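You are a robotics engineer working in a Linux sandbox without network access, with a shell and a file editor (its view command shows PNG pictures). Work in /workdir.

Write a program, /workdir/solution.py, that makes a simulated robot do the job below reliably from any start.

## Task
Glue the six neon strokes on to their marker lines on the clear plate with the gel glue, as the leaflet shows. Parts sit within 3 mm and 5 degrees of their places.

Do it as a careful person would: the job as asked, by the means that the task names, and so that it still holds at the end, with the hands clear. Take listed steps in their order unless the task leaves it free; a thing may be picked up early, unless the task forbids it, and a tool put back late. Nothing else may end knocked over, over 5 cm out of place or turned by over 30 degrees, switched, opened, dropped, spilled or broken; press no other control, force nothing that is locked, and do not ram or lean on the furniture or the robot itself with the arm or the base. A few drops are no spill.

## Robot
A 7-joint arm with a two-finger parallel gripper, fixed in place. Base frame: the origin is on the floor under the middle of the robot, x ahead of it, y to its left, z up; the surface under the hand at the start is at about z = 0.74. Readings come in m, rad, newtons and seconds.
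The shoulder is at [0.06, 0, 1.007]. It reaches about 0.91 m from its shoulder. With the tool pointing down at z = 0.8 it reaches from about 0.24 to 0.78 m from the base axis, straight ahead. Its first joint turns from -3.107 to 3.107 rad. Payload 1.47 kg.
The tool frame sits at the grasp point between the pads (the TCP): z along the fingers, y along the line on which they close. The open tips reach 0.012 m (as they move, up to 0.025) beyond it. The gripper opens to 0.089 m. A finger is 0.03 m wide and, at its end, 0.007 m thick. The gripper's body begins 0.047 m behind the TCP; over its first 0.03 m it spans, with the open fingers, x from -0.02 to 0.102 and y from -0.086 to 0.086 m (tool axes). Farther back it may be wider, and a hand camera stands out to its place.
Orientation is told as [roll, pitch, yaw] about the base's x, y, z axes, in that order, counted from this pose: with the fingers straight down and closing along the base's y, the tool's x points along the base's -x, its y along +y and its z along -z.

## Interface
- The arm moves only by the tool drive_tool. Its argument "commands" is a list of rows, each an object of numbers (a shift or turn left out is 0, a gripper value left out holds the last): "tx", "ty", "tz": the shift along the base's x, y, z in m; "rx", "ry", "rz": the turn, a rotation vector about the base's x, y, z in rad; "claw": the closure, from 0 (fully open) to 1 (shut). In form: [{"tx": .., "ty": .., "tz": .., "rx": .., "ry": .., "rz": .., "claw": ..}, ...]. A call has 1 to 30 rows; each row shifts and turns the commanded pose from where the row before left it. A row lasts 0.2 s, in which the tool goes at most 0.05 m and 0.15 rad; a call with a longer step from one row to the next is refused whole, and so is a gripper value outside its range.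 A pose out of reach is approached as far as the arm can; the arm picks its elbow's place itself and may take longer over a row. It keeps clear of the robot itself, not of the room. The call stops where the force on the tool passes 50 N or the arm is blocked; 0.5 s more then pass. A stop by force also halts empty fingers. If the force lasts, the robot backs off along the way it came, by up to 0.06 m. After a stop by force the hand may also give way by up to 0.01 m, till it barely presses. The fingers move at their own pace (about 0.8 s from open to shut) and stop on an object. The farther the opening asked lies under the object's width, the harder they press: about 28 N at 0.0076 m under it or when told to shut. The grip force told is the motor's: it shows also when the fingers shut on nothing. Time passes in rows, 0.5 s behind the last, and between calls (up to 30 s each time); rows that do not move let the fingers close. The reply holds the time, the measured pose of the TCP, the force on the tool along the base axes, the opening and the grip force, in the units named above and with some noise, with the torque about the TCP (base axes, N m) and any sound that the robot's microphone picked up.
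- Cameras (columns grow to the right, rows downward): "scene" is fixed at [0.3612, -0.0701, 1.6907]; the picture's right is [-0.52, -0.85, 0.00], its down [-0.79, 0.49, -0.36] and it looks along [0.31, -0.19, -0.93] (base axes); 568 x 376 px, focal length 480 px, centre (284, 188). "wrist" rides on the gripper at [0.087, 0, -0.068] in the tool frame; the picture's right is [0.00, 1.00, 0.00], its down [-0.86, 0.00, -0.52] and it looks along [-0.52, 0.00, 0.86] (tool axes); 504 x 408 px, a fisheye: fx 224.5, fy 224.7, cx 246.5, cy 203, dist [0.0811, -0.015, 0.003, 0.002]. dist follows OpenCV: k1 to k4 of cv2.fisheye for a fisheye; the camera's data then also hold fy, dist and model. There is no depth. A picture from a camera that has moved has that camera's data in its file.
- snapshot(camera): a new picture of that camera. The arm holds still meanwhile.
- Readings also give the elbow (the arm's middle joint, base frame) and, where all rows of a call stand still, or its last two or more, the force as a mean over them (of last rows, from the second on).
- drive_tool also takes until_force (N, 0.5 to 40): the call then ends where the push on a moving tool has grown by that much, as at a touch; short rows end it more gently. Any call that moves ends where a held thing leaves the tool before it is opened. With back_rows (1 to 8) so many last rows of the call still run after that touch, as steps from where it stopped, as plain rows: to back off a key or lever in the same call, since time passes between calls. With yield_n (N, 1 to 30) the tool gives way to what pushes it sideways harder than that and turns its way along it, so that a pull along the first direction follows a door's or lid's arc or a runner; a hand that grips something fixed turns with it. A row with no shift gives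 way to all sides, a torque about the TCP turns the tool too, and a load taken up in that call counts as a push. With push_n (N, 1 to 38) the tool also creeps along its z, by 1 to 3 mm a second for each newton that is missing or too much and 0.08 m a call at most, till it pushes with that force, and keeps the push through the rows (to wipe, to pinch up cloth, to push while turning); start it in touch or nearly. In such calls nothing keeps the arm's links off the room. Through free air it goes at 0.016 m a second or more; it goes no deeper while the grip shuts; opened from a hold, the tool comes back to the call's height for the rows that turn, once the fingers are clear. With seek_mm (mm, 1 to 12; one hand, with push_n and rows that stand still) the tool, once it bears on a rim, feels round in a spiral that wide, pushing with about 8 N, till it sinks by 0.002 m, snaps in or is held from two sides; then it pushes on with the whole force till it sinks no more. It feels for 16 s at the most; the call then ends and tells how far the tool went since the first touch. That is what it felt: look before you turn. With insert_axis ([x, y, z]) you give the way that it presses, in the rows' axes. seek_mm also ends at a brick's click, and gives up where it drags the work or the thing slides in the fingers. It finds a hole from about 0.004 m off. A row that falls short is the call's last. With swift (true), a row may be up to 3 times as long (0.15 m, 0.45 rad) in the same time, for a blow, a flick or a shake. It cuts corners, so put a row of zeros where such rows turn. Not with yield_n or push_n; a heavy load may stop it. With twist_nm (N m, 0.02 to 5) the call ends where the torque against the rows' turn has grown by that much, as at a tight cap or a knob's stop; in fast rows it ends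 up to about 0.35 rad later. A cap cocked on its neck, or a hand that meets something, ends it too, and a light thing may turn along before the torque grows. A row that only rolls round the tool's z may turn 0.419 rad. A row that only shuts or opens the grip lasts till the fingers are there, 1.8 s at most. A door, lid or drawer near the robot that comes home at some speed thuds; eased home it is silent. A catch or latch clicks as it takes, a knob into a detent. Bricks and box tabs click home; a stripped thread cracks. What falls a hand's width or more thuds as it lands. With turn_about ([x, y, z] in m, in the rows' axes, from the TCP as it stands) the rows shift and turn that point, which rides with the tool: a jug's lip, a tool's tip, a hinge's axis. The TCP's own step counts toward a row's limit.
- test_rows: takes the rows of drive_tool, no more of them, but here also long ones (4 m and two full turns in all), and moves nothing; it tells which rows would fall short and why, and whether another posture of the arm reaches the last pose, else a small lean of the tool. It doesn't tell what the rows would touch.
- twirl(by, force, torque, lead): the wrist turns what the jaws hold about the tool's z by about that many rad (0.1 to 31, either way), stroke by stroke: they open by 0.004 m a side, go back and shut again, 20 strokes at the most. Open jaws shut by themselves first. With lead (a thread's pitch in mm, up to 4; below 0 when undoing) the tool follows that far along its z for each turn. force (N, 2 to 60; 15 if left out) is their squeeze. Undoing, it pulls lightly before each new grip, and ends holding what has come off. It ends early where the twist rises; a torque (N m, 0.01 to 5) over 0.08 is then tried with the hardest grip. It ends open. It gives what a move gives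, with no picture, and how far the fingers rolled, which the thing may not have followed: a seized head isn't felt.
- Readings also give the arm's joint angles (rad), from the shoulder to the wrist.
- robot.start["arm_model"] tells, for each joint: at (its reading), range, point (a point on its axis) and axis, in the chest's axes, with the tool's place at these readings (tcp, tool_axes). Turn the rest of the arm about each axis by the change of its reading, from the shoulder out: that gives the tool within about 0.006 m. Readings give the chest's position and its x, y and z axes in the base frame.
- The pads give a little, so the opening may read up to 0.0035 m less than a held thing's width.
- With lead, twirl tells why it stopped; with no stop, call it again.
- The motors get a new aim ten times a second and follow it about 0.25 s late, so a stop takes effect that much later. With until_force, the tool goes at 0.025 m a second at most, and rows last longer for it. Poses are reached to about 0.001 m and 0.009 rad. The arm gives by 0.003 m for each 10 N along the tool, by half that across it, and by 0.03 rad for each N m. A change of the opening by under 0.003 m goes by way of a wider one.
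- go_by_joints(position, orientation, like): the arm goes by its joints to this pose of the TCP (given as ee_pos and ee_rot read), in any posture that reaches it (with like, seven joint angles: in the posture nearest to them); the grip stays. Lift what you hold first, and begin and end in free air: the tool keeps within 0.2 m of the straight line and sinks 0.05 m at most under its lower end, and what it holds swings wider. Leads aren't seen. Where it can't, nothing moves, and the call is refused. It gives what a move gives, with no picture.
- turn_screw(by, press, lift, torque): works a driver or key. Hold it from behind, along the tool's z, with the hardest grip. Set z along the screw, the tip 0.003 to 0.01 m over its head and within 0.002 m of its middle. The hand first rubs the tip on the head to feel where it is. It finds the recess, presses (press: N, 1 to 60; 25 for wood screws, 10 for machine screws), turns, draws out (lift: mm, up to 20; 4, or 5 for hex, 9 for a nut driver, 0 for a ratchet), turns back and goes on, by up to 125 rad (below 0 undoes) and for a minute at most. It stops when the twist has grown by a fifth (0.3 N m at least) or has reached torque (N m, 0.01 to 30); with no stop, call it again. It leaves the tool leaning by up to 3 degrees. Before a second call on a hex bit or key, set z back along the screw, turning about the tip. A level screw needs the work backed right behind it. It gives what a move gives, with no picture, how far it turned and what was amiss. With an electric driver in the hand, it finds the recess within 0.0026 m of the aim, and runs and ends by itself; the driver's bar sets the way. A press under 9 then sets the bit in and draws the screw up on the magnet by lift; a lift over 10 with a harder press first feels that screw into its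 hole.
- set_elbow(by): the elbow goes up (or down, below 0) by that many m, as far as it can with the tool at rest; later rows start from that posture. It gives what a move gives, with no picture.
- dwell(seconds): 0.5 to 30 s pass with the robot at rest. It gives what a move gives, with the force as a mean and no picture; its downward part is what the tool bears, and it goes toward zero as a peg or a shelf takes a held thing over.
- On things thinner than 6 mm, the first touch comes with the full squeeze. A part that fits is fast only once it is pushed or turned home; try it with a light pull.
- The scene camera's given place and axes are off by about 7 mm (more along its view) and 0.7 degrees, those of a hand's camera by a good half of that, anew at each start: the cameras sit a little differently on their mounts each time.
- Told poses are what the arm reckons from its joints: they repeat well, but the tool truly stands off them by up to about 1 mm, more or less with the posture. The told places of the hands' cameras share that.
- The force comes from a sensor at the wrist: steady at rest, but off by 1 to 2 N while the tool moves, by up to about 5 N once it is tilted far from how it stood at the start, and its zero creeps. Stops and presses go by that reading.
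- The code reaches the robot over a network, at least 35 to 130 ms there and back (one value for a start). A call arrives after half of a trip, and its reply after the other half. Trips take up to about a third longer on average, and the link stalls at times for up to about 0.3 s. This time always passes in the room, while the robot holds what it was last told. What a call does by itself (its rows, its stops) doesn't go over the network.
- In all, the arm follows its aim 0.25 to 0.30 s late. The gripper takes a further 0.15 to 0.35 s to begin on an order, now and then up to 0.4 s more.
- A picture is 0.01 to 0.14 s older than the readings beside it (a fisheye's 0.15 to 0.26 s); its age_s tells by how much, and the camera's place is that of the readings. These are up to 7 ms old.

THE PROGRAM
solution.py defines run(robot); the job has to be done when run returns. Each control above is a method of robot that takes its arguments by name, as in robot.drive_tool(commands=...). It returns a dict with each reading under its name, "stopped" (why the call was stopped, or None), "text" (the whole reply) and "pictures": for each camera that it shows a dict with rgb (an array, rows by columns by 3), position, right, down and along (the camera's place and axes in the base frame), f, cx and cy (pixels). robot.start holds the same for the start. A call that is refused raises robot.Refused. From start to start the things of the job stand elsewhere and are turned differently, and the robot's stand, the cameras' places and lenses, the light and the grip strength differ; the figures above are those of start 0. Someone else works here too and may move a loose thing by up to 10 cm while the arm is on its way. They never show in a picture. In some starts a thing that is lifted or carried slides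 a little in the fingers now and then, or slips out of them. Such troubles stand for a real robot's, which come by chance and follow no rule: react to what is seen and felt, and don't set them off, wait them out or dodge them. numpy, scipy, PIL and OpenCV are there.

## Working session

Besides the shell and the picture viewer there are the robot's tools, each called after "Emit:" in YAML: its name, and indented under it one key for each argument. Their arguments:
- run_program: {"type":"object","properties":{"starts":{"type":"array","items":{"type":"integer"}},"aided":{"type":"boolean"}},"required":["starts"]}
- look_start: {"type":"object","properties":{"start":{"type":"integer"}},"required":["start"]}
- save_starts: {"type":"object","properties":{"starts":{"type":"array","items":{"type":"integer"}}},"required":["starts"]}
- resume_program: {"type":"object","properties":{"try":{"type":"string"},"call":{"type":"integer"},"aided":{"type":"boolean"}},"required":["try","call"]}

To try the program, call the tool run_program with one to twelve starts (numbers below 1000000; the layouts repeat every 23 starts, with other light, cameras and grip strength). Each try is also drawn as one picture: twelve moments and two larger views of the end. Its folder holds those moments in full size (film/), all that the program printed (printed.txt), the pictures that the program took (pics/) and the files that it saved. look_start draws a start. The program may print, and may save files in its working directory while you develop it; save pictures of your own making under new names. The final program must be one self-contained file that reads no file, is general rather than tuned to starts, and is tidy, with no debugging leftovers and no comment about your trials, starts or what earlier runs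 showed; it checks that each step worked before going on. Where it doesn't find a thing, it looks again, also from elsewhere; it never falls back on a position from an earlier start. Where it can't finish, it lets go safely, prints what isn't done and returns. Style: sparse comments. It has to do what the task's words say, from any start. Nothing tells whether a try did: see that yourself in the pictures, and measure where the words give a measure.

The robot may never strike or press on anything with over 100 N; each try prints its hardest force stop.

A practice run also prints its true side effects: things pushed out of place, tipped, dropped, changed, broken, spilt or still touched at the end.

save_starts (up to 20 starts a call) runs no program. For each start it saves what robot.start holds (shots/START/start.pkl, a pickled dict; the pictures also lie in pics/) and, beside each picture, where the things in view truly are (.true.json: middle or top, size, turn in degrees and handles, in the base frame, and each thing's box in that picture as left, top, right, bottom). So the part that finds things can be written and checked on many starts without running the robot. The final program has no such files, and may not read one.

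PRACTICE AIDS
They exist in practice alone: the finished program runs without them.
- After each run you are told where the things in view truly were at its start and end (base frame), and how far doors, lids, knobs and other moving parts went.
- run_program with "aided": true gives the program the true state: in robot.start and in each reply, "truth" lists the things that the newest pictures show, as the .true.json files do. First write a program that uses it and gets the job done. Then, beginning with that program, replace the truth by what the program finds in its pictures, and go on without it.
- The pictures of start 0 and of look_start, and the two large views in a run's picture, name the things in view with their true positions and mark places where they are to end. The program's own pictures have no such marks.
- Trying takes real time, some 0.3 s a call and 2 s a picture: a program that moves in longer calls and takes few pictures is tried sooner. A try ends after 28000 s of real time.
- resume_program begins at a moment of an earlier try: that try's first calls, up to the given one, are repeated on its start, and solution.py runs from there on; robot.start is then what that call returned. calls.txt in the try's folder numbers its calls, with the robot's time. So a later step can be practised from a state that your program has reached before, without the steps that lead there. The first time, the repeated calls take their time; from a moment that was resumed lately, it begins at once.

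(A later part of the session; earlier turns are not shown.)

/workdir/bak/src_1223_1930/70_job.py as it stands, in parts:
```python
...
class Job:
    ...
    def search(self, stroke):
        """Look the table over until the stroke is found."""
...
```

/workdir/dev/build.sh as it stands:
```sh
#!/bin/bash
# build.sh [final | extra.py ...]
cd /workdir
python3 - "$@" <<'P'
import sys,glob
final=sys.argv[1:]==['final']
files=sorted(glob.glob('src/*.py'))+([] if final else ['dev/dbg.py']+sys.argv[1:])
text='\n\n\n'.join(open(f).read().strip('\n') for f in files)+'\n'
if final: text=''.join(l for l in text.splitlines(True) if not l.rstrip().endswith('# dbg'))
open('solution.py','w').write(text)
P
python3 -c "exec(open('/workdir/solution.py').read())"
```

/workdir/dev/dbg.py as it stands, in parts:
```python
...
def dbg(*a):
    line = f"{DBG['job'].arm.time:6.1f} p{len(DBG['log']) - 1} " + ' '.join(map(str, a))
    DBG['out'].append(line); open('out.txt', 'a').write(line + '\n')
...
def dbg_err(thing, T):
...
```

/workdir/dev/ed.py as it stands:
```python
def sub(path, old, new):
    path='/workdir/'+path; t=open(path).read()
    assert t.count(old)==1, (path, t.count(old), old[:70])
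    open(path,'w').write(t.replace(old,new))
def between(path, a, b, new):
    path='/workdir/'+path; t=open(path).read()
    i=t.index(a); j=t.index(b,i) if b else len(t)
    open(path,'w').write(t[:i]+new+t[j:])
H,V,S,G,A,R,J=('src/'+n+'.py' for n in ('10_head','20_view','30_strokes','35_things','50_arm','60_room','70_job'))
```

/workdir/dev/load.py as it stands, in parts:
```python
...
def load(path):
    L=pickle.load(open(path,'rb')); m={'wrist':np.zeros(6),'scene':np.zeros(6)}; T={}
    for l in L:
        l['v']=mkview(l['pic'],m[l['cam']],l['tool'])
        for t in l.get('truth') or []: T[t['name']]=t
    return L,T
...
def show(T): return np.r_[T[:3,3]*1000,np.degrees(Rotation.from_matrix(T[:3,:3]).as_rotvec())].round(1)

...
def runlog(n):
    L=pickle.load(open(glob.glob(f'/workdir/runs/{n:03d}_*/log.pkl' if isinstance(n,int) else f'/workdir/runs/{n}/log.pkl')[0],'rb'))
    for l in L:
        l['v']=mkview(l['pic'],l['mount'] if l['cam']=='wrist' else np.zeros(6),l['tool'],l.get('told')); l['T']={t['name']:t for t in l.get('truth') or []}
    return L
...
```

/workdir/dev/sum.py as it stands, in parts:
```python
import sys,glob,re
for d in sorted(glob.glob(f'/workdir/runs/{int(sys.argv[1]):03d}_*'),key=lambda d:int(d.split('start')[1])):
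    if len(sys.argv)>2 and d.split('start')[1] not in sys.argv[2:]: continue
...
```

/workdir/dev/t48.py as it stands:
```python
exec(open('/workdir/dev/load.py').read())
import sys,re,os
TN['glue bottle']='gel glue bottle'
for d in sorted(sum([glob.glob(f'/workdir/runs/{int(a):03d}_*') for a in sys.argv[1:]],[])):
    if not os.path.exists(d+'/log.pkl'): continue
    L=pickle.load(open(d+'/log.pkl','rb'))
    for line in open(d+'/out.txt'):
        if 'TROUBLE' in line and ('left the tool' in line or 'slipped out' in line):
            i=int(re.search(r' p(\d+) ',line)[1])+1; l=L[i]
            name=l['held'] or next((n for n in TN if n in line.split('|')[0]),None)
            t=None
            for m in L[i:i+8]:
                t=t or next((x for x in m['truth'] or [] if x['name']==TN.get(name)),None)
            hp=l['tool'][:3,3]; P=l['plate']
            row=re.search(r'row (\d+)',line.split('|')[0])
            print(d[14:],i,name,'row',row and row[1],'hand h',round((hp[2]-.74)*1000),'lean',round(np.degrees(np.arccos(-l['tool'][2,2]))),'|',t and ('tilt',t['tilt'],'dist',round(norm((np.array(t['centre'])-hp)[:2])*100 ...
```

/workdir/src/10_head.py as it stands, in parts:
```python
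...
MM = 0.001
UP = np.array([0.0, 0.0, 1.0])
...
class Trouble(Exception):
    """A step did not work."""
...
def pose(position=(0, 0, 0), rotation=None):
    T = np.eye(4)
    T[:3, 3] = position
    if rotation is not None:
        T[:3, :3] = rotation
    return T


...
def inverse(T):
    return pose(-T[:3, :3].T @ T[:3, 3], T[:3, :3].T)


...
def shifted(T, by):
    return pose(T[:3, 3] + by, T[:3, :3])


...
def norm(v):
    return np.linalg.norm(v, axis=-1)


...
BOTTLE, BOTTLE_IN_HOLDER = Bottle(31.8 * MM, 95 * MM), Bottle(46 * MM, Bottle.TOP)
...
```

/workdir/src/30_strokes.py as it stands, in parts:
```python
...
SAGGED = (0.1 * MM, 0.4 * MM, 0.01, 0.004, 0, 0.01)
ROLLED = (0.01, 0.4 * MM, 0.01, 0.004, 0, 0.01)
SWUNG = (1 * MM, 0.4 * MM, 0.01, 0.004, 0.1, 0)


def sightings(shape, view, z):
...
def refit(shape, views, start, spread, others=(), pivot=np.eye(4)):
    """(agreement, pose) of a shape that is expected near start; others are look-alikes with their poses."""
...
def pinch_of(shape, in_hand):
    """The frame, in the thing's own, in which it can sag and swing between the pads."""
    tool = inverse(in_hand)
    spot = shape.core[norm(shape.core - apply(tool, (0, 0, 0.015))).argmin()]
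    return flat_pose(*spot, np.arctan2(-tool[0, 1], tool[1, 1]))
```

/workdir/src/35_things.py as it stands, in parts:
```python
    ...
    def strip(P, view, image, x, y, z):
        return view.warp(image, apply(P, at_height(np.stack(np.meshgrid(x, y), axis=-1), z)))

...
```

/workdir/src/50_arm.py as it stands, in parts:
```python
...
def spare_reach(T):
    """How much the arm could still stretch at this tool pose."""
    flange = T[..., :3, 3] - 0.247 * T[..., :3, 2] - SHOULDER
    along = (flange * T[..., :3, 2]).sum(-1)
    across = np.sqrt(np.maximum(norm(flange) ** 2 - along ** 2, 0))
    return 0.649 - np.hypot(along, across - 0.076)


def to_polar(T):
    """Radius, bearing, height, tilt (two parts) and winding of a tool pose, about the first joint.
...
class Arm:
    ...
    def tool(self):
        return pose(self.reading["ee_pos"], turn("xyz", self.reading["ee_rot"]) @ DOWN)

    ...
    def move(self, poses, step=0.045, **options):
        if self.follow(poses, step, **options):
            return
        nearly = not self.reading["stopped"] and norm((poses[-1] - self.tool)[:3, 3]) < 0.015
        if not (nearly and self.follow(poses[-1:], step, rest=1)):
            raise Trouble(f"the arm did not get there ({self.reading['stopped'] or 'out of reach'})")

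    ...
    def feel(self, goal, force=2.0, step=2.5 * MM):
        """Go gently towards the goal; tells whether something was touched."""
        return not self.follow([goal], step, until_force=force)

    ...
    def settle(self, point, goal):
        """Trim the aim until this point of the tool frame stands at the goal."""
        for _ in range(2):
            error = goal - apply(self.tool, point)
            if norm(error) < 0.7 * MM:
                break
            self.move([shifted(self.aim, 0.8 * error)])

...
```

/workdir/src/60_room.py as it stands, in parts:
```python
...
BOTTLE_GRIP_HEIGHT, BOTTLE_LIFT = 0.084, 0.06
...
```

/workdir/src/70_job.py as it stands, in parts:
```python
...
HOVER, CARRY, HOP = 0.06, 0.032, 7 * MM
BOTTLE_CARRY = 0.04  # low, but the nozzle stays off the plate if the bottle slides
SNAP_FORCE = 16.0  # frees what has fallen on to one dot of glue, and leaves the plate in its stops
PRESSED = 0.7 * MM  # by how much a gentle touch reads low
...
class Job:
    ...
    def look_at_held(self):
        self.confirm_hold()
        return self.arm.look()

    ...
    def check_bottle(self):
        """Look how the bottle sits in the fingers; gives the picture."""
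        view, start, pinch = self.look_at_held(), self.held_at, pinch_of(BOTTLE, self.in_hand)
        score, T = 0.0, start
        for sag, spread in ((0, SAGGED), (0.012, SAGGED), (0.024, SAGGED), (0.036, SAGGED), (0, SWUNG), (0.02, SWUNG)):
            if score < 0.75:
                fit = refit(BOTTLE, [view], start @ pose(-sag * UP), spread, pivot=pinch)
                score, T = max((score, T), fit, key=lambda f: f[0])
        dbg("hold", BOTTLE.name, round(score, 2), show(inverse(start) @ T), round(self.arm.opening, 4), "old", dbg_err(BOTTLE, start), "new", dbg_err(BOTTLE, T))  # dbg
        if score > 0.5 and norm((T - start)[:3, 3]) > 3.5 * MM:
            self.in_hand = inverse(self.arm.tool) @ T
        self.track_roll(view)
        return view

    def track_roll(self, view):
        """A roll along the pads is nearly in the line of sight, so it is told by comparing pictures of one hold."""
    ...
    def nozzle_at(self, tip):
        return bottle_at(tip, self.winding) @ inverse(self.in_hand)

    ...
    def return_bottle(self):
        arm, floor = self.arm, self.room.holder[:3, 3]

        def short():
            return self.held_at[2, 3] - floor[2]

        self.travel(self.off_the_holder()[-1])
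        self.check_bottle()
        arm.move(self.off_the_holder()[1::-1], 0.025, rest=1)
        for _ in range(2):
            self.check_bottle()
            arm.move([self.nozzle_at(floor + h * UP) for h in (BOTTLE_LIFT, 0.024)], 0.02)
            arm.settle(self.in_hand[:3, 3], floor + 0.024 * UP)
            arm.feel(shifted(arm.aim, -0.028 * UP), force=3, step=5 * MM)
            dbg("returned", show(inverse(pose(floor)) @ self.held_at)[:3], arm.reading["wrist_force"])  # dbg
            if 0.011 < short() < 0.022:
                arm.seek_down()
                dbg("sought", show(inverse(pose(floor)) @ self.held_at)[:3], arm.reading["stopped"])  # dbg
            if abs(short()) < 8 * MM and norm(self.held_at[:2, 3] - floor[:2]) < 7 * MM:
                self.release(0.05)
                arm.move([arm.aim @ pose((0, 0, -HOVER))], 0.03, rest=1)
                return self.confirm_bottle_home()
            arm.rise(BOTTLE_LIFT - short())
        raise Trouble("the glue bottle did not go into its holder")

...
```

```bash
cd /workdir; python3 dev/t48.py 041 042 045 049 053 2>&1 | cut -c1-170 | tail -60
```

```text
045_start137 24 glue bottle row 13 hand h 124 lean 23 | ('tilt', 90, 'dist', 59, 'z', 20, 'on plate', array([21., 45.]))
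045_start137 42 glue bottle row 26 hand h 131 lean 46 | ('tilt', 82, 'dist', 74, 'z', 15, 'on plate', array([137.,  -5.]))
045_start137 68 glue bottle row None hand h 127 lean 23 | ('tilt', 97, 'dist', 28, 'z', 18, 'on plate', array([162., 115.]))
045_start137 90 glue bottle row 2 hand h 65 lean 43 | ('tilt', 90, 'dist', 43, 'z', 13, 'on plate', array([  91., -174.]))
045_start137 158 pink hook row 7 hand h 60 lean 0 | ('tilt', 0, 'dist', 72, 'z', 8, 'on plate', array([226.,  -7.]))
045_start137 171 glue bottle row None hand h 157 lean 23 | ('tilt', 142, 'dist', 50, 'z', 47, 'on plate', array([165.,  74.]))
045_start138 14 glue bottle row None hand h 124 lean 35 | ('tilt', 88, 'dist', 35, 'z', 21, 'on plate', array([-15., -34.]))
045_start138 32 glue bottle row 2 hand h 66 lean 42 | ('tilt', 90, 'dist', 44, 'z', 13, 'on plate', array([   8., -185.]))
045_start138 128 glue bottle row None hand h 123 lean 34 | ('tilt', 96, 'dist', 39, 'z', 21, 'on plate', array([  1., -95.]))
045_start144 57 glue bottle row 11 hand h 122 lean 23 | ('tilt', 90, 'dist', 88, 'z', 13, 'on plate', array([ 14., 164.]))
045_start145 54 glue bottle row 11 hand h 126 lean 23 | ('tilt', 90, 'dist', 117, 'z', 13, 'on plate', array([205., -13.]))
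045_start145 142 orange curl row 9 hand h 68 lean 1 | ('tilt', 80, 'dist', 47, 'z', 20, 'on plate', array([-286.,  -98.]))
049_start136 19 blue vee row 11 hand h 59 lean 0 | ('tilt', 0, 'dist', 57, 'z', 8, 'on plate', array([-189.,   28.]))
049_start136 44 glue bottle row 13 hand h 121 lean 23 | ('tilt', 90, 'dist', 61, 'z', 20, 'on plate', array([23., 33.]))
049_start136 90 glue bottle row 9 hand h 123 lean 23 | ('tilt', 90, 'dist', 125, 'z', 13, 'on plate', array([ 58., 139.]))
049_start136 123 orange curl row 30 hand h 151 lean 12 | ('tilt', 90, 'dist', 41, 'z', 18, 'on plate', array([-229.,   78.]))
049_start138 74 glue bottle row 13 hand h 123 lean 34 | ('tilt', 90, 'dist', 38, 'z', 13, 'on plate', array([174.,  85.]))
049_start138 92 glue bottle row 3 hand h 87 lean 43 | ('tilt', 90, 'dist', 60, 'z', 13, 'on plate', array([ 228., -150.]))
049_start138 105 glue bottle row 5 hand h 162 lean 47 | ('tilt', 90, 'dist', 60, 'z', 13, 'on plate', array([166.,  42.]))
049_start145 68 glue bottle row 9 hand h 127 lean 23 | ('tilt', 90, 'dist', 87, 'z', 13, 'on plate', array([ 46., 153.]))
049_start146 63 orange curl row 7 hand h 59 lean 7 | ('tilt', 0, 'dist', 68, 'z', 8, 'on plate', array([-253.,  171.]))
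049_start146 87 orange curl row 17 hand h 58 lean 54 | ('tilt', 90, 'dist', 16, 'z', 17, 'on plate', array([-192.,   60.]))
049_start146 99 orange curl row 30 hand h 64 lean 56 | ('tilt', 180, 'dist', 29, 'z', 8, 'on plate', array([-194.,   36.]))
049_start146 153 orange curl row 24 hand h 63 lean 45 | ('tilt', 180, 'dist', 67, 'z', 8, 'on plate', array([-233.,   30.]))
049_start146 375 orange curl row 24 hand h 61 lean 48 | ('tilt', 180, 'dist', 60, 'z', 8, 'on plate', array([-149.,  -23.]))
049_start148 76 glue bottle row 2 hand h 125 lean 23 | ('tilt', 80, 'dist', 5, 'z', 16, 'on plate', array([146.,  92.]))
049_start148 89 glue bottle row None hand h 45 lean 0 | ('tilt', 90, 'dist', 19, 'z', 13, 'on plate', array([   8., -191.]))
049_start148 124 long green stroke row 10 hand h 61 lean 0 | ('tilt', 90, 'dist', 107, 'z', 4, 'on plate', array([276., -27.]))
049_start148 159 orange curl row 9 hand h 60 lean 0 | ('tilt', 90, 'dist', 81, 'z', 13, 'on plate', array([-225.,   46.]))
049_start149 15 glue bottle row 8 hand h 123 lean 23 | ('tilt', 90, 'dist', 73, 'z', 20, 'on plate', array([25., 28.]))
049_start149 95 glue bottle row None hand h 124 lean 23 | ('tilt', 90, 'dist', 11, 'z', 20, 'on plate', array([46., 80.]))
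049_start150 68 short green stroke row 11 hand h 61 lean 0 | ('tilt', 18, 'dist', 63, 'z', 14, 'on plate', array([  31., -111.]))
049_start150 116 orange curl row 10 hand h 58 lean 0 | ('tilt', 90, 'dist', 39, 'z', 13, 'on plate', array([-169., -116.]))
049_start150 139 glue bottle row 5 hand h 156 lean 26 | ('tilt', 90, 'dist', 189, 'z', 13, 'on plate', array([154., -69.]))
049_start150 174 pink hook row 16 hand h 65 lean 8 | ('tilt', 0, 'dist', 90, 'z', 8, 'on plate', array([168.,  -5.]))
049_start152 12 glue bottle row None hand h 156 lean 23 | ('tilt', 0, 'dist', 1, 'z', 60, 'on plate', array([196., 116.]))
049_start152 22 glue bottle row 9 hand h 124 lean 23 | ('tilt', 90, 'dist', 66, 'z', 20, 'on plate', array([87., 65.]))
049_start152 49 glue bottle row 5 hand h 156 lean 23 | ('tilt', 90, 'dist', 80, 'z', 13, 'on plate', array([124.,  78.]))
049_start152 72 glue bottle row None hand h 155 lean 23 | ('tilt', 0, 'dist', 0, 'z', 60, 'on plate', array([195., 115.]))
049_start152 88 blue vee row 25 hand h 61 lean 0 | ('tilt', 0, 'dist', 27, 'z', 15, 'on plate', array([-70., -21.]))
049_start152 115 glue bottle row 13 hand h 124 lean 23 | ('tilt', 90, 'dist', 42, 'z', 20, 'on plate', array([-11.,  72.]))
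049_start152 189 long green stroke row 1 hand h 61 lean 0 | ('tilt', 0, 'dist', 22, 'z', 8, 'on plate', array([ 140., -203.]))
053_start131 48 glue bottle row None hand h 127 lean 23 | ('tilt', 79, 'dist', 54, 'z', 20, 'on plate', array([114., 128.]))
053_start136 24 glue bottle row 11 hand h 123 lean 23 | ('tilt', 90, 'dist', 50, 'z', 20, 'on plate', array([54., 61.]))
053_start136 91 glue bottle row 2 hand h 154 lean 23 | ('tilt', 90, 'dist', 142, 'z', 13, 'on plate', array([327.,  63.]))
053_start136 109 glue bottle row 14 hand h 129 lean 35 | ('tilt', 90, 'dist', 193, 'z', 13, 'on plate', array([354., 182.]))
053_start136 136 glue bottle row 5 hand h 155 lean 23 | ('tilt', 90, 'dist', 55, 'z', 13, 'on plate', array([175.,  65.]))
053_start136 160 orange curl row 2 hand h 58 lean 0 | ('tilt', 0, 'dist', 1, 'z', 8, 'on plate', array([-188.,   86.]))
053_start136 178 glue bottle row None hand h 189 lean 23 | None
053_start146 72 glue bottle row 9 hand h 122 lean 23 | ('tilt', 90, 'dist', 73, 'z', 20, 'on plate', array([-18.,  83.]))
053_start148 59 glue bottle row 12 hand h 123 lean 22 | ('tilt', 90, 'dist', 125, 'z', 13, 'on plate', array([  5., 143.]))
053_start148 77 glue bottle row 10 hand h 129 lean 32 | ('tilt', 90, 'dist', 37, 'z', 13, 'on plate', array([-134.,  -16.]))
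053_start148 97 glue bottle row 13 hand h 123 lean 22 | ('tilt', 90, 'dist', 108, 'z', 13, 'on plate', array([ 57., 139.]))
053_start152 58 glue bottle row None hand h 156 lean 23 | ('tilt', 0, 'dist', 1, 'z', 60, 'on plate', array([196., 116.]))
053_start156 24 glue bottle row 13 hand h 126 lean 23 | ('tilt', 90, 'dist', 51, 'z', 20, 'on plate', array([ 9., 59.]))
053_start156 50 glue bottle row 11 hand h 124 lean 23 | ('tilt', 90, 'dist', 20, 'z', 13, 'on plate', array([143., 108.]))
053_start156 91 glue bottle row 11 hand h 125 lean 23 | ('tilt', 90, 'dist', 121, 'z', 13, 'on plate', array([ 72., 181.]))
053_start156 113 glue bottle row 11 hand h 67 lean 16 | ('tilt', 90, 'dist', 38, 'z', 13, 'on plate', array([ 11., 175.]))
053_start156 131 glue bottle row 22 hand h 128 lean 30 | ('tilt', 92, 'dist', 147, 'z', 15, 'on plate', array([163., 140.]))
053_start157 56 glue bottle row None hand h 155 lean 23 | ('tilt', 0, 'dist', 1, 'z', 60, 'on plate', array([195., 115.]))
```

```bash
cd /workdir; grep -B13 -A8 "did not go into" runs/053_start146/out.txt | cut -c1-170; echo; grep -B6 -A5 "out of reach" runs/053_start156/out.txt | cut -c1-170; grep -h "creep" runs/053_*/out.txt | cut -c1-80; grep -h "final" runs/053_*/out.txt | awk '{print}' | python3 -c "
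import sys,re,numpy as np
for l in sys.stdin:
    m=re.search(r'TRUE \[(.*?)\]',l)
    if m and np.hypot(*np.array(m[1].split(),float)[:2])>1.9: print(l.strip())"
```

```text
 256.4 p34 route 0 0 13
 259.6 p35 hold glue bottle 0.94 [ 0.  -0.  -0.1 -0.1 -0.   0. ] 0.0257 old err [ 1.4 -0.4 -0.2] tilt 0 new err [ 1.4 -0.4 -0.3] tilt 0
 259.6 p35 plate 35 [ 0.7  0.9 -0.1]
 263.2 p35 dot [ 0.1 -0.   0.2] [0.3, 0.0, 0.6]
 267.5 p35 dot [ 0.8 -0.4  0.2] [-0.4, 0.6, 0.5]
 268.9 p36 hold glue bottle 0.85 [ -0.    0.2 -37.7   0.2  -0.   -0. ] 0.0257 old err [ 3.5  0.6 33.2] tilt 4 new err [ 3.7  0.5 -4.5] tilt 4
 268.9 p36 dots seen 2 of 2
 268.9 p36 route 0 0 15
 272.9 p37 hold glue bottle 0.89 [ 0.  -0.5  1.1 -0.3 -0.   0. ] 0.0257 old err [ 3.4 -0.7 -5.6] tilt 4 new err [ 3.4 -0.9 -4.5] tilt 4
 274.8 p38 hold glue bottle 0.86 [-0.  -0.3  0.8 -0.2 -0.   0. ] 0.0257 old err [ 3.1 -1.3 -5.5] tilt 4 new err [ 3.1 -1.5 -4.7] tilt 4
 277.6 p38 returned [ 0.8 -0.6  8.7] [0.8, 0.4, 1.5]
 278.8 p39 hold glue bottle 0.87 [-0.  -0.3  1.  -0.1 -0.   0. ] 0.0257 old err [ 3.  -0.9 -5. ] tilt 4 new err [ 2.9 -1.  -4. ] tilt 4
 283.6 p39 returned [0.6 0.6 8.8] [0.7, -0.1, 1.0]
 284.9 p39 TROUBLE the glue bottle did not go into its holder | .51] elbow: [0.298, -0.0652, 1.1731] joints allow a turn about the tool's z of: [0.524, -6.109] chest posi
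 286.6 p41 route 0 0.05 6
 288.6 p42 hold glue bottle 0.84 [-0.  -0.3 -0.9 -0.2 -0.   0. ] 0.0257 old err [ 3.4  0.  -3. ] tilt 3 new err [ 3.4 -0.1 -3.9] tilt 3
 290.5 p43 hold glue bottle 0.84 [-0.  -0.2 -1.  -0.1 -0.   0. ] 0.0257 old err [ 3.4 -0.9 -2.9] tilt 3 new err [ 3.4 -1.  -3.9] tilt 3
 294.1 p43 returned [-0.  -0.6 11.1] [0.8, 0.7, 0.7]
 305.7 p43 sought [ 2.9 -1.4 -2.3] stopped in row 3: it sank and bears again, or is held from two sides; the commanded pose is now the measured one
 308.1 p44 holder 0.89 [-0.4  0.3] err [ 0.5 -1.6  0.2] tilt 0
 321.1 p45 over short green stroke 0.92 [ 0.1 -0.2  0.2] err [ 0.6 -0.1 -0.3] -1 tilt 0 cost 0.0
 325.8 p46 holder 0.93 [-0.5 -0.1] err [ 0.5 -1.6  0.2] tilt 0

 427.4 p66 seen Fallen err [-0.2  1.6 -0.1] tilt 90
 433.0 p67 over glue bottle 1.0 [-0.4 -0.8 -0.1] err [-1.   1.9 -0.1] tilt 90 cost 2.62
 439.9 p67 took [-0.   0.3  0.   0.2  0.  -0.1] [0.3, -0.4, 1.0]
 441.0 p67 route 0 0 27
 447.3 p68 hold glue bottle 0.97 [-0.1  0.4  1.3  0.  -0.  -0. ] 0.026 old err [-4.4  1.4  0. ] tilt 6 new err [-4.3  1.7  1.3] tilt 6
 449.3 p69 hold glue bottle 0.95 [-0.1  0.2  1.2 -0.2 -0.   0. ] 0.026 old err [-4.7  1.3 -0.2] tilt 6 new err [-4.7  1.7  1. ] tilt 6
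 451.8 p69 TROUBLE the arm did not get there (out of reach) | 2188, -0.192, 1.1689] joints allow a turn about the tool's z of: [1.396, -6.283] chest position: [-0.0003, 0
 453.7 p71 route 0 0 3
 455.1 p71 route 0 0 19
 480.7 p77 made out glue bottle 0.83 Fallen [ 450.1 -275.6  739.1   -1.9    0.3  161.6] 1
 497.9 p81 made out glue bottle 0.88 Fallen [ 450.  -275.3  740.5   -0.5    0.1  161.7] 0
 497.9 p81 facing [array([0.7 , 0.58, 0.62, 0.74]), array([0.29, 0.36, 0.08, 0.09])]
 484.5 p63 creep -0.0 err [ 0.  -0.1  0.2] -0 tilt 1
 668.5 p95 creep 0.1 err [-0.5  0.3 -0.1] -0 tilt 0
 727.7 p102 creep 1.4 err [-0.6 -0.1 -0.6] 2 tilt 3
 871.8 p127 creep -0.4 err [-0.2 -0.9 -0.3] 0 tilt 0
 555.9 p74 creep -0.3 err [-1.4  0.3 -0.8] 0 tilt 0
1283.7 p194 creep -0.7 err [0.1 1.  0.8] 0 tilt 0
 502.6 p72 creep -1.0 err [-0.3  1.1  1. ] 0 tilt 0
 557.5 p77 creep -0.1 err [-1.4 -0.7  0.2] 1 tilt 0
 519.6 p69 creep -0.3 err [-0.4 -0.7 -0.2] -1 tilt 0
 616.4 p88 creep 0.4 err [-0.4  0.1 -0.4] -0 tilt 1
 478.9 p63 creep -4.1 err [-1.1 -0.8 -0.3] 1 tilt 6
 549.8 p76 creep 1.1 err [ 0.3  0.1 -0.2] -0 tilt 1
859.1 p117 final long blue stroke 0.99 [1.31 0.16] TRUE [-2.  0.  1.] 180.0 tilt 0
859.1 p117 final orange curl 0.74 [0.7  1.12] TRUE [-0.4 -2.   0. ] -1.0 tilt 2
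641.2 p87 final long green stroke 0.86 [0.82 0.47] TRUE [ 1. -2.  0.] 0.0 tilt 0
```

```bash
cd /workdir; grep  "out of reach" runs/05[03]_*/out.txt runs/04*/out.txt | cut -c1-330; grep -n "^.* 4[45][0-9]\.[0-9] s" runs/053_start156/calls.txt | sed -n '1,22p' | cut -d: -f2 | tr '\n' ';'; python3 - <<'P'
exec(open('/workdir/dev/load.py').read())
L=runlog('053_start156')
for i in (68,69,70): print(i,show(L[i]['tool']),spare_reach(L[i]['tool']),to_polar(L[i]['tool']))
P
```

```text
runs/050_start148/out.txt: 347.4 p48 TROUBLE the arm did not get there (out of reach) | 289, -0.1142, 1.1599] joints allow a turn about the tool's z of: [0.524, -6.109] chest position: [-0.0003, 0.0004, 1.0069] chest axes: [[1.0, 0.0, 0.0002], [0.0, 1.0, -0.0001], [-0.0002, 0.0001, 1.0]]
runs/053_start156/out.txt: 451.8 p69 TROUBLE the arm did not get there (out of reach) | 2188, -0.192, 1.1689] joints allow a turn about the tool's z of: [1.396, -6.283] chest position: [-0.0003, 0.0001, 1.0069] chest axes: [[1.0, 0.0, 0.0004], [0.0, 1.0, -0.0002], [-0.0004, 0.0002, 1.0]]
runs/043_start1/out.txt:  70.0 p13 TROUBLE the arm did not get there (out of reach)
runs/043_start1/out.txt:    raise Trouble(f"the arm did not get there ({self.reading['stopped'] or 'out of reach'})")
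runs/043_start1/out.txt:<run_path>.Trouble: the arm did not get there (out of reach)
runs/043_start103/out.txt: 206.9 p34 TROUBLE the arm did not get there (out of reach)
runs/044_start1/out.txt: 276.5 p43 TROUBLE the arm did not get there (out of reach)
runs/044_start103/out.txt: 225.0 p41 TROUBLE the arm did not get there (out of reach)
296 441.0 s drive_tool;297 441.2 s test_rows;298 447.3 s drive_tool;299 447.4 s snapshot;300 449.3 s drive_tool;301 449.4 s snapshot;302 450.7 s drive_tool;303 451.8 s drive_tool;304 451.9 s snapshot;305 452.1 s snapshot;306 453.7 s dwell;307 453.9 s test_rows;308 455.1 s drive_tool;309 455.3 s test_rows;310 459.8 s drive_tool;68 [ 692.5 -327.5  868.5   11.4  132.8   -4.9] 0.16149424804107865 [ 0.71 -0.48  0.87  0.25 -0.78  0.31]
69 [ 718.1 -370.   900.2   13.2  132.5   -5.9] 0.11913578598715158 [ 0.75 -0.51  0.9   0.25 -0.78  0.31]
70 [ 719.1 -370.4  871.4   12.9  130.9   -6.5] 0.12123672052585155 [ 0.76 -0.51  0.87  0.25 -0.81  0.32]
```

```bash
cd /workdir; python3 - <<'P'
exec(open('/workdir/dev/ed.py').read())
sub(S,'''SWUNG = (1 * MM, 0.4 * MM, 0.01, 0.004, 0.1, 0)
''','''SWUNG = (1 * MM, 0.4 * MM, 0.01, 0.004, 0.1, 0)
TIPPED = (2 * MM, 1 * MM, 0.01, 0.2, 0.1, 0)
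''')
between(J,'''        view, start, pinch = self.look_at_held()''','''        self.track_roll(view)
''','''        view, start = self.look_at_held(), self.held_at
        score, T = 0.0, start
        for sag, spread in BOTTLE_SLIDES:
            if score < 0.75:
                guess = self.in_hand @ pose(-sag * UP)
                fit = refit(BOTTLE, [view], self.arm.tool @ guess, spread, pivot=pinch_of(BOTTLE, guess))
                score, T = max((score, T), fit, key=lambda f: f[0])
        dbg("hold", BOTTLE.name, round(score, 2), show(inverse(start) @ T), round(self.arm.opening, 4), "old", dbg_err(BOTTLE, start), "new", dbg_err(BOTTLE, T))  # dbg
        if score < 0.5:
            raise Trouble("the glue bottle is not seen to sit well in the fingers")
        if norm((T - start)[:3, 3]) > 3.5 * MM:
            self.in_hand = inverse(self.arm.tool) @ T
''')
sub(J,'''BOTTLE_CARRY = 0.04  #''','''BOTTLE_CARRY = 0.047  #''')
sub(J,'''SNAP_FORCE = 16.0''','''BOTTLE_SLIDES = [*product((0, 0.012, 0.024, 0.036), [SAGGED]), (0, SWUNG), (0.02, SWUNG), (0, TIPPED), (0.03, TIPPED)]
SNAP_FORCE = 16.0''')
between(J,'''            arm.move([self.nozzle_at(floor + h * UP) for h in (BOTTLE_LIFT, 0.024)], 0.02)''','''            dbg("returned"''','''            arm.move([self.nozzle_at(floor + BOTTLE_LIFT * UP)], 0.02)
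            arm.settle(self.in_hand[:3, 3], floor + BOTTLE_LIFT * UP)
            arm.feel(shifted(arm.aim, -(BOTTLE_LIFT + 4 * MM) * UP), force=3, step=5 * MM)
''')
sub(J,"if 0.011 < short() < 0.022:","if 8 * MM <= short() < 0.04:")
P
grep -n "def return_bottle" -A28 src/70_job.py | cut -c1-140; grep -h "glue age" runs/04[1259]_*/out.txt runs/053_*/out.txt | awk '{print int($5/3)*3}' | sort -n | uniq -c | tr '\n' ';'
```

```text
428:    def return_bottle(self):
429-        arm, floor = self.arm, self.room.holder[:3, 3]
430-
431-        def short():
432-            return self.held_at[2, 3] - floor[2]
433-
434-        self.travel(self.off_the_holder()[-1])
435-        self.check_bottle()
436-        arm.move(self.off_the_holder()[1::-1], 0.025, rest=1)
437-        for _ in range(2):
438-            self.check_bottle()
439-            arm.move([self.nozzle_at(floor + BOTTLE_LIFT * UP)], 0.02)
440-            arm.settle(self.in_hand[:3, 3], floor + BOTTLE_LIFT * UP)
441-            arm.feel(shifted(arm.aim, -(BOTTLE_LIFT + 4 * MM) * UP), force=3, step=5 * MM)
442-            dbg("returned", show(inverse(pose(floor)) @ self.held_at)[:3], arm.reading["wrist_force"])  # dbg
443-            if 8 * MM <= short() < 0.04:
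444-                arm.seek_down()
445-                dbg("sought", show(inverse(pose(floor)) @ self.held_at)[:3], arm.reading["stopped"])  # dbg
446-            if abs(short()) < 8 * MM and norm(self.held_at[:2, 3] - floor[:2]) < 7 * MM:
447-                self.release(0.05)
448-                arm.move([arm.aim @ pose((0, 0, -HOVER))], 0.03, rest=1)
449-                return self.confirm_bottle_home()
450-            arm.rise(BOTTLE_LIFT - short())
451-        raise Trouble("the glue bottle did not go into its holder")
452-
453-    def lay_bottle_down(self):
454-        """Lay the bottle on the table, as flat as the hand can hold it, so that it can be taken anew."""
455-        arm, spot = self.arm, next(free_spots(self.room, FALLEN[BOTTLE], self.arm.tool[:3, 3]), None)
456-        if spot is None:
      1 24;      9 27;     79 30;     95 33;     91 36;     54 39;     22 42;      2 45;      7 48;
```

```bash
cd /workdir; cat runs/052_start154/printed.txt | head; awk '$2>520 && $2<690 {printf "%s:%s%s ", $1,$2, substr($4,1,2)}' runs/052_start154/calls.txt | sed 's/dr / /g' | fold -w 200; grep -h "too old" runs/04[1259]_*/out.txt runs/053_*/out.txt | wc -l
```

```text
the fingers did not close on the short green stroke; trying again
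the glue is too old; trying again
359:520.5 360:522.1 361:523.5 362:523.5sn 363:540.6dw 364:541.9 365:543.5 366:545.2 367:546.0 368:547.0 369:548.2 370:548.4te 371:553.2 372:553.3sn 373:553.4te 374:557.6 375:557.7sn 376:559.8 377:560.
6 378:561.4 379:562.8 380:564.2 381:564.3sn 382:566.1 383:566.2te 384:569.4 385:569.4sn 386:571.5 387:572.3 388:573.1 389:574.7 390:576.2 391:577.0 392:577.8 393:579.5 394:580.9 395:581.0sn 396:581.3t
e 397:583.3 398:583.4sn 399:585.3 400:585.4sn 401:586.6 402:587.5 403:588.2 404:589.7 405:608.0 406:609.8 407:611.0 408:612.0 409:612.1sn 410:612.3te 411:616.5 412:616.6sn 413:617.5 414:617.6te 415:62
3.6 416:623.7sn 417:623.9te 418:628.3 419:628.3sn 420:629.8 421:630.6 422:631.4 423:633.4 424:634.8 425:634.8sn 426:636.7 427:636.8te 428:639.2 429:639.2sn 430:641.3 431:642.1 432:642.9 433:644.6 434:
646.0 435:646.8 436:648.5 437:649.9 438:650.0sn 439:650.3te 440:652.3 441:652.4sn 442:654.2 443:654.3sn 444:655.5 445:656.3 446:658.5 447:659.9 448:661.1 449:661.1sn 450:661.4te 451:668.0 452:671.4 45
3:671.5sn 454:673.0 455:673.8 456:674.6 457:676.0 458:677.2 459:678.2 460:678.3te 461:683.5 462:684.6dw 463:684.7sn 464:685.5 465:686.7 466:688.1 467:688.9 1
```

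```bash
cd /workdir; dev/build.sh; cat > dev/judge.py <<'P'
# judge.py RUN: final TRUE errors and troubles of aided debug runs
import sys,glob,re,numpy as np
for d in sorted(glob.glob(f'/workdir/runs/{int(sys.argv[1]):03d}_*')):
    t=open(d+'/out.txt').read(); e=[]
    for l in t.split('\n'):
        m=re.search(r' final .*TRUE \[(.*?)\] (\S+) tilt (\d+)',l)
        if m: e.append((np.hypot(*np.array(m[1].split(),float)[:2]),abs((float(m[2])+90)%180-90),int(m[3])))
    tr=[re.sub(r'the arm did not get there \(stopped.*left the tool.*','slip',x.split('|')[0])[:44] for x in re.findall(r'TROUBLE (.*)',t)]
    print(d[-8:],len(e),np.max(e,0).round(1) if e else '',t.strip().split('\n')[-1][:7],'sought',t.count('sought'),tr)
P
```

```text
(no output)
```

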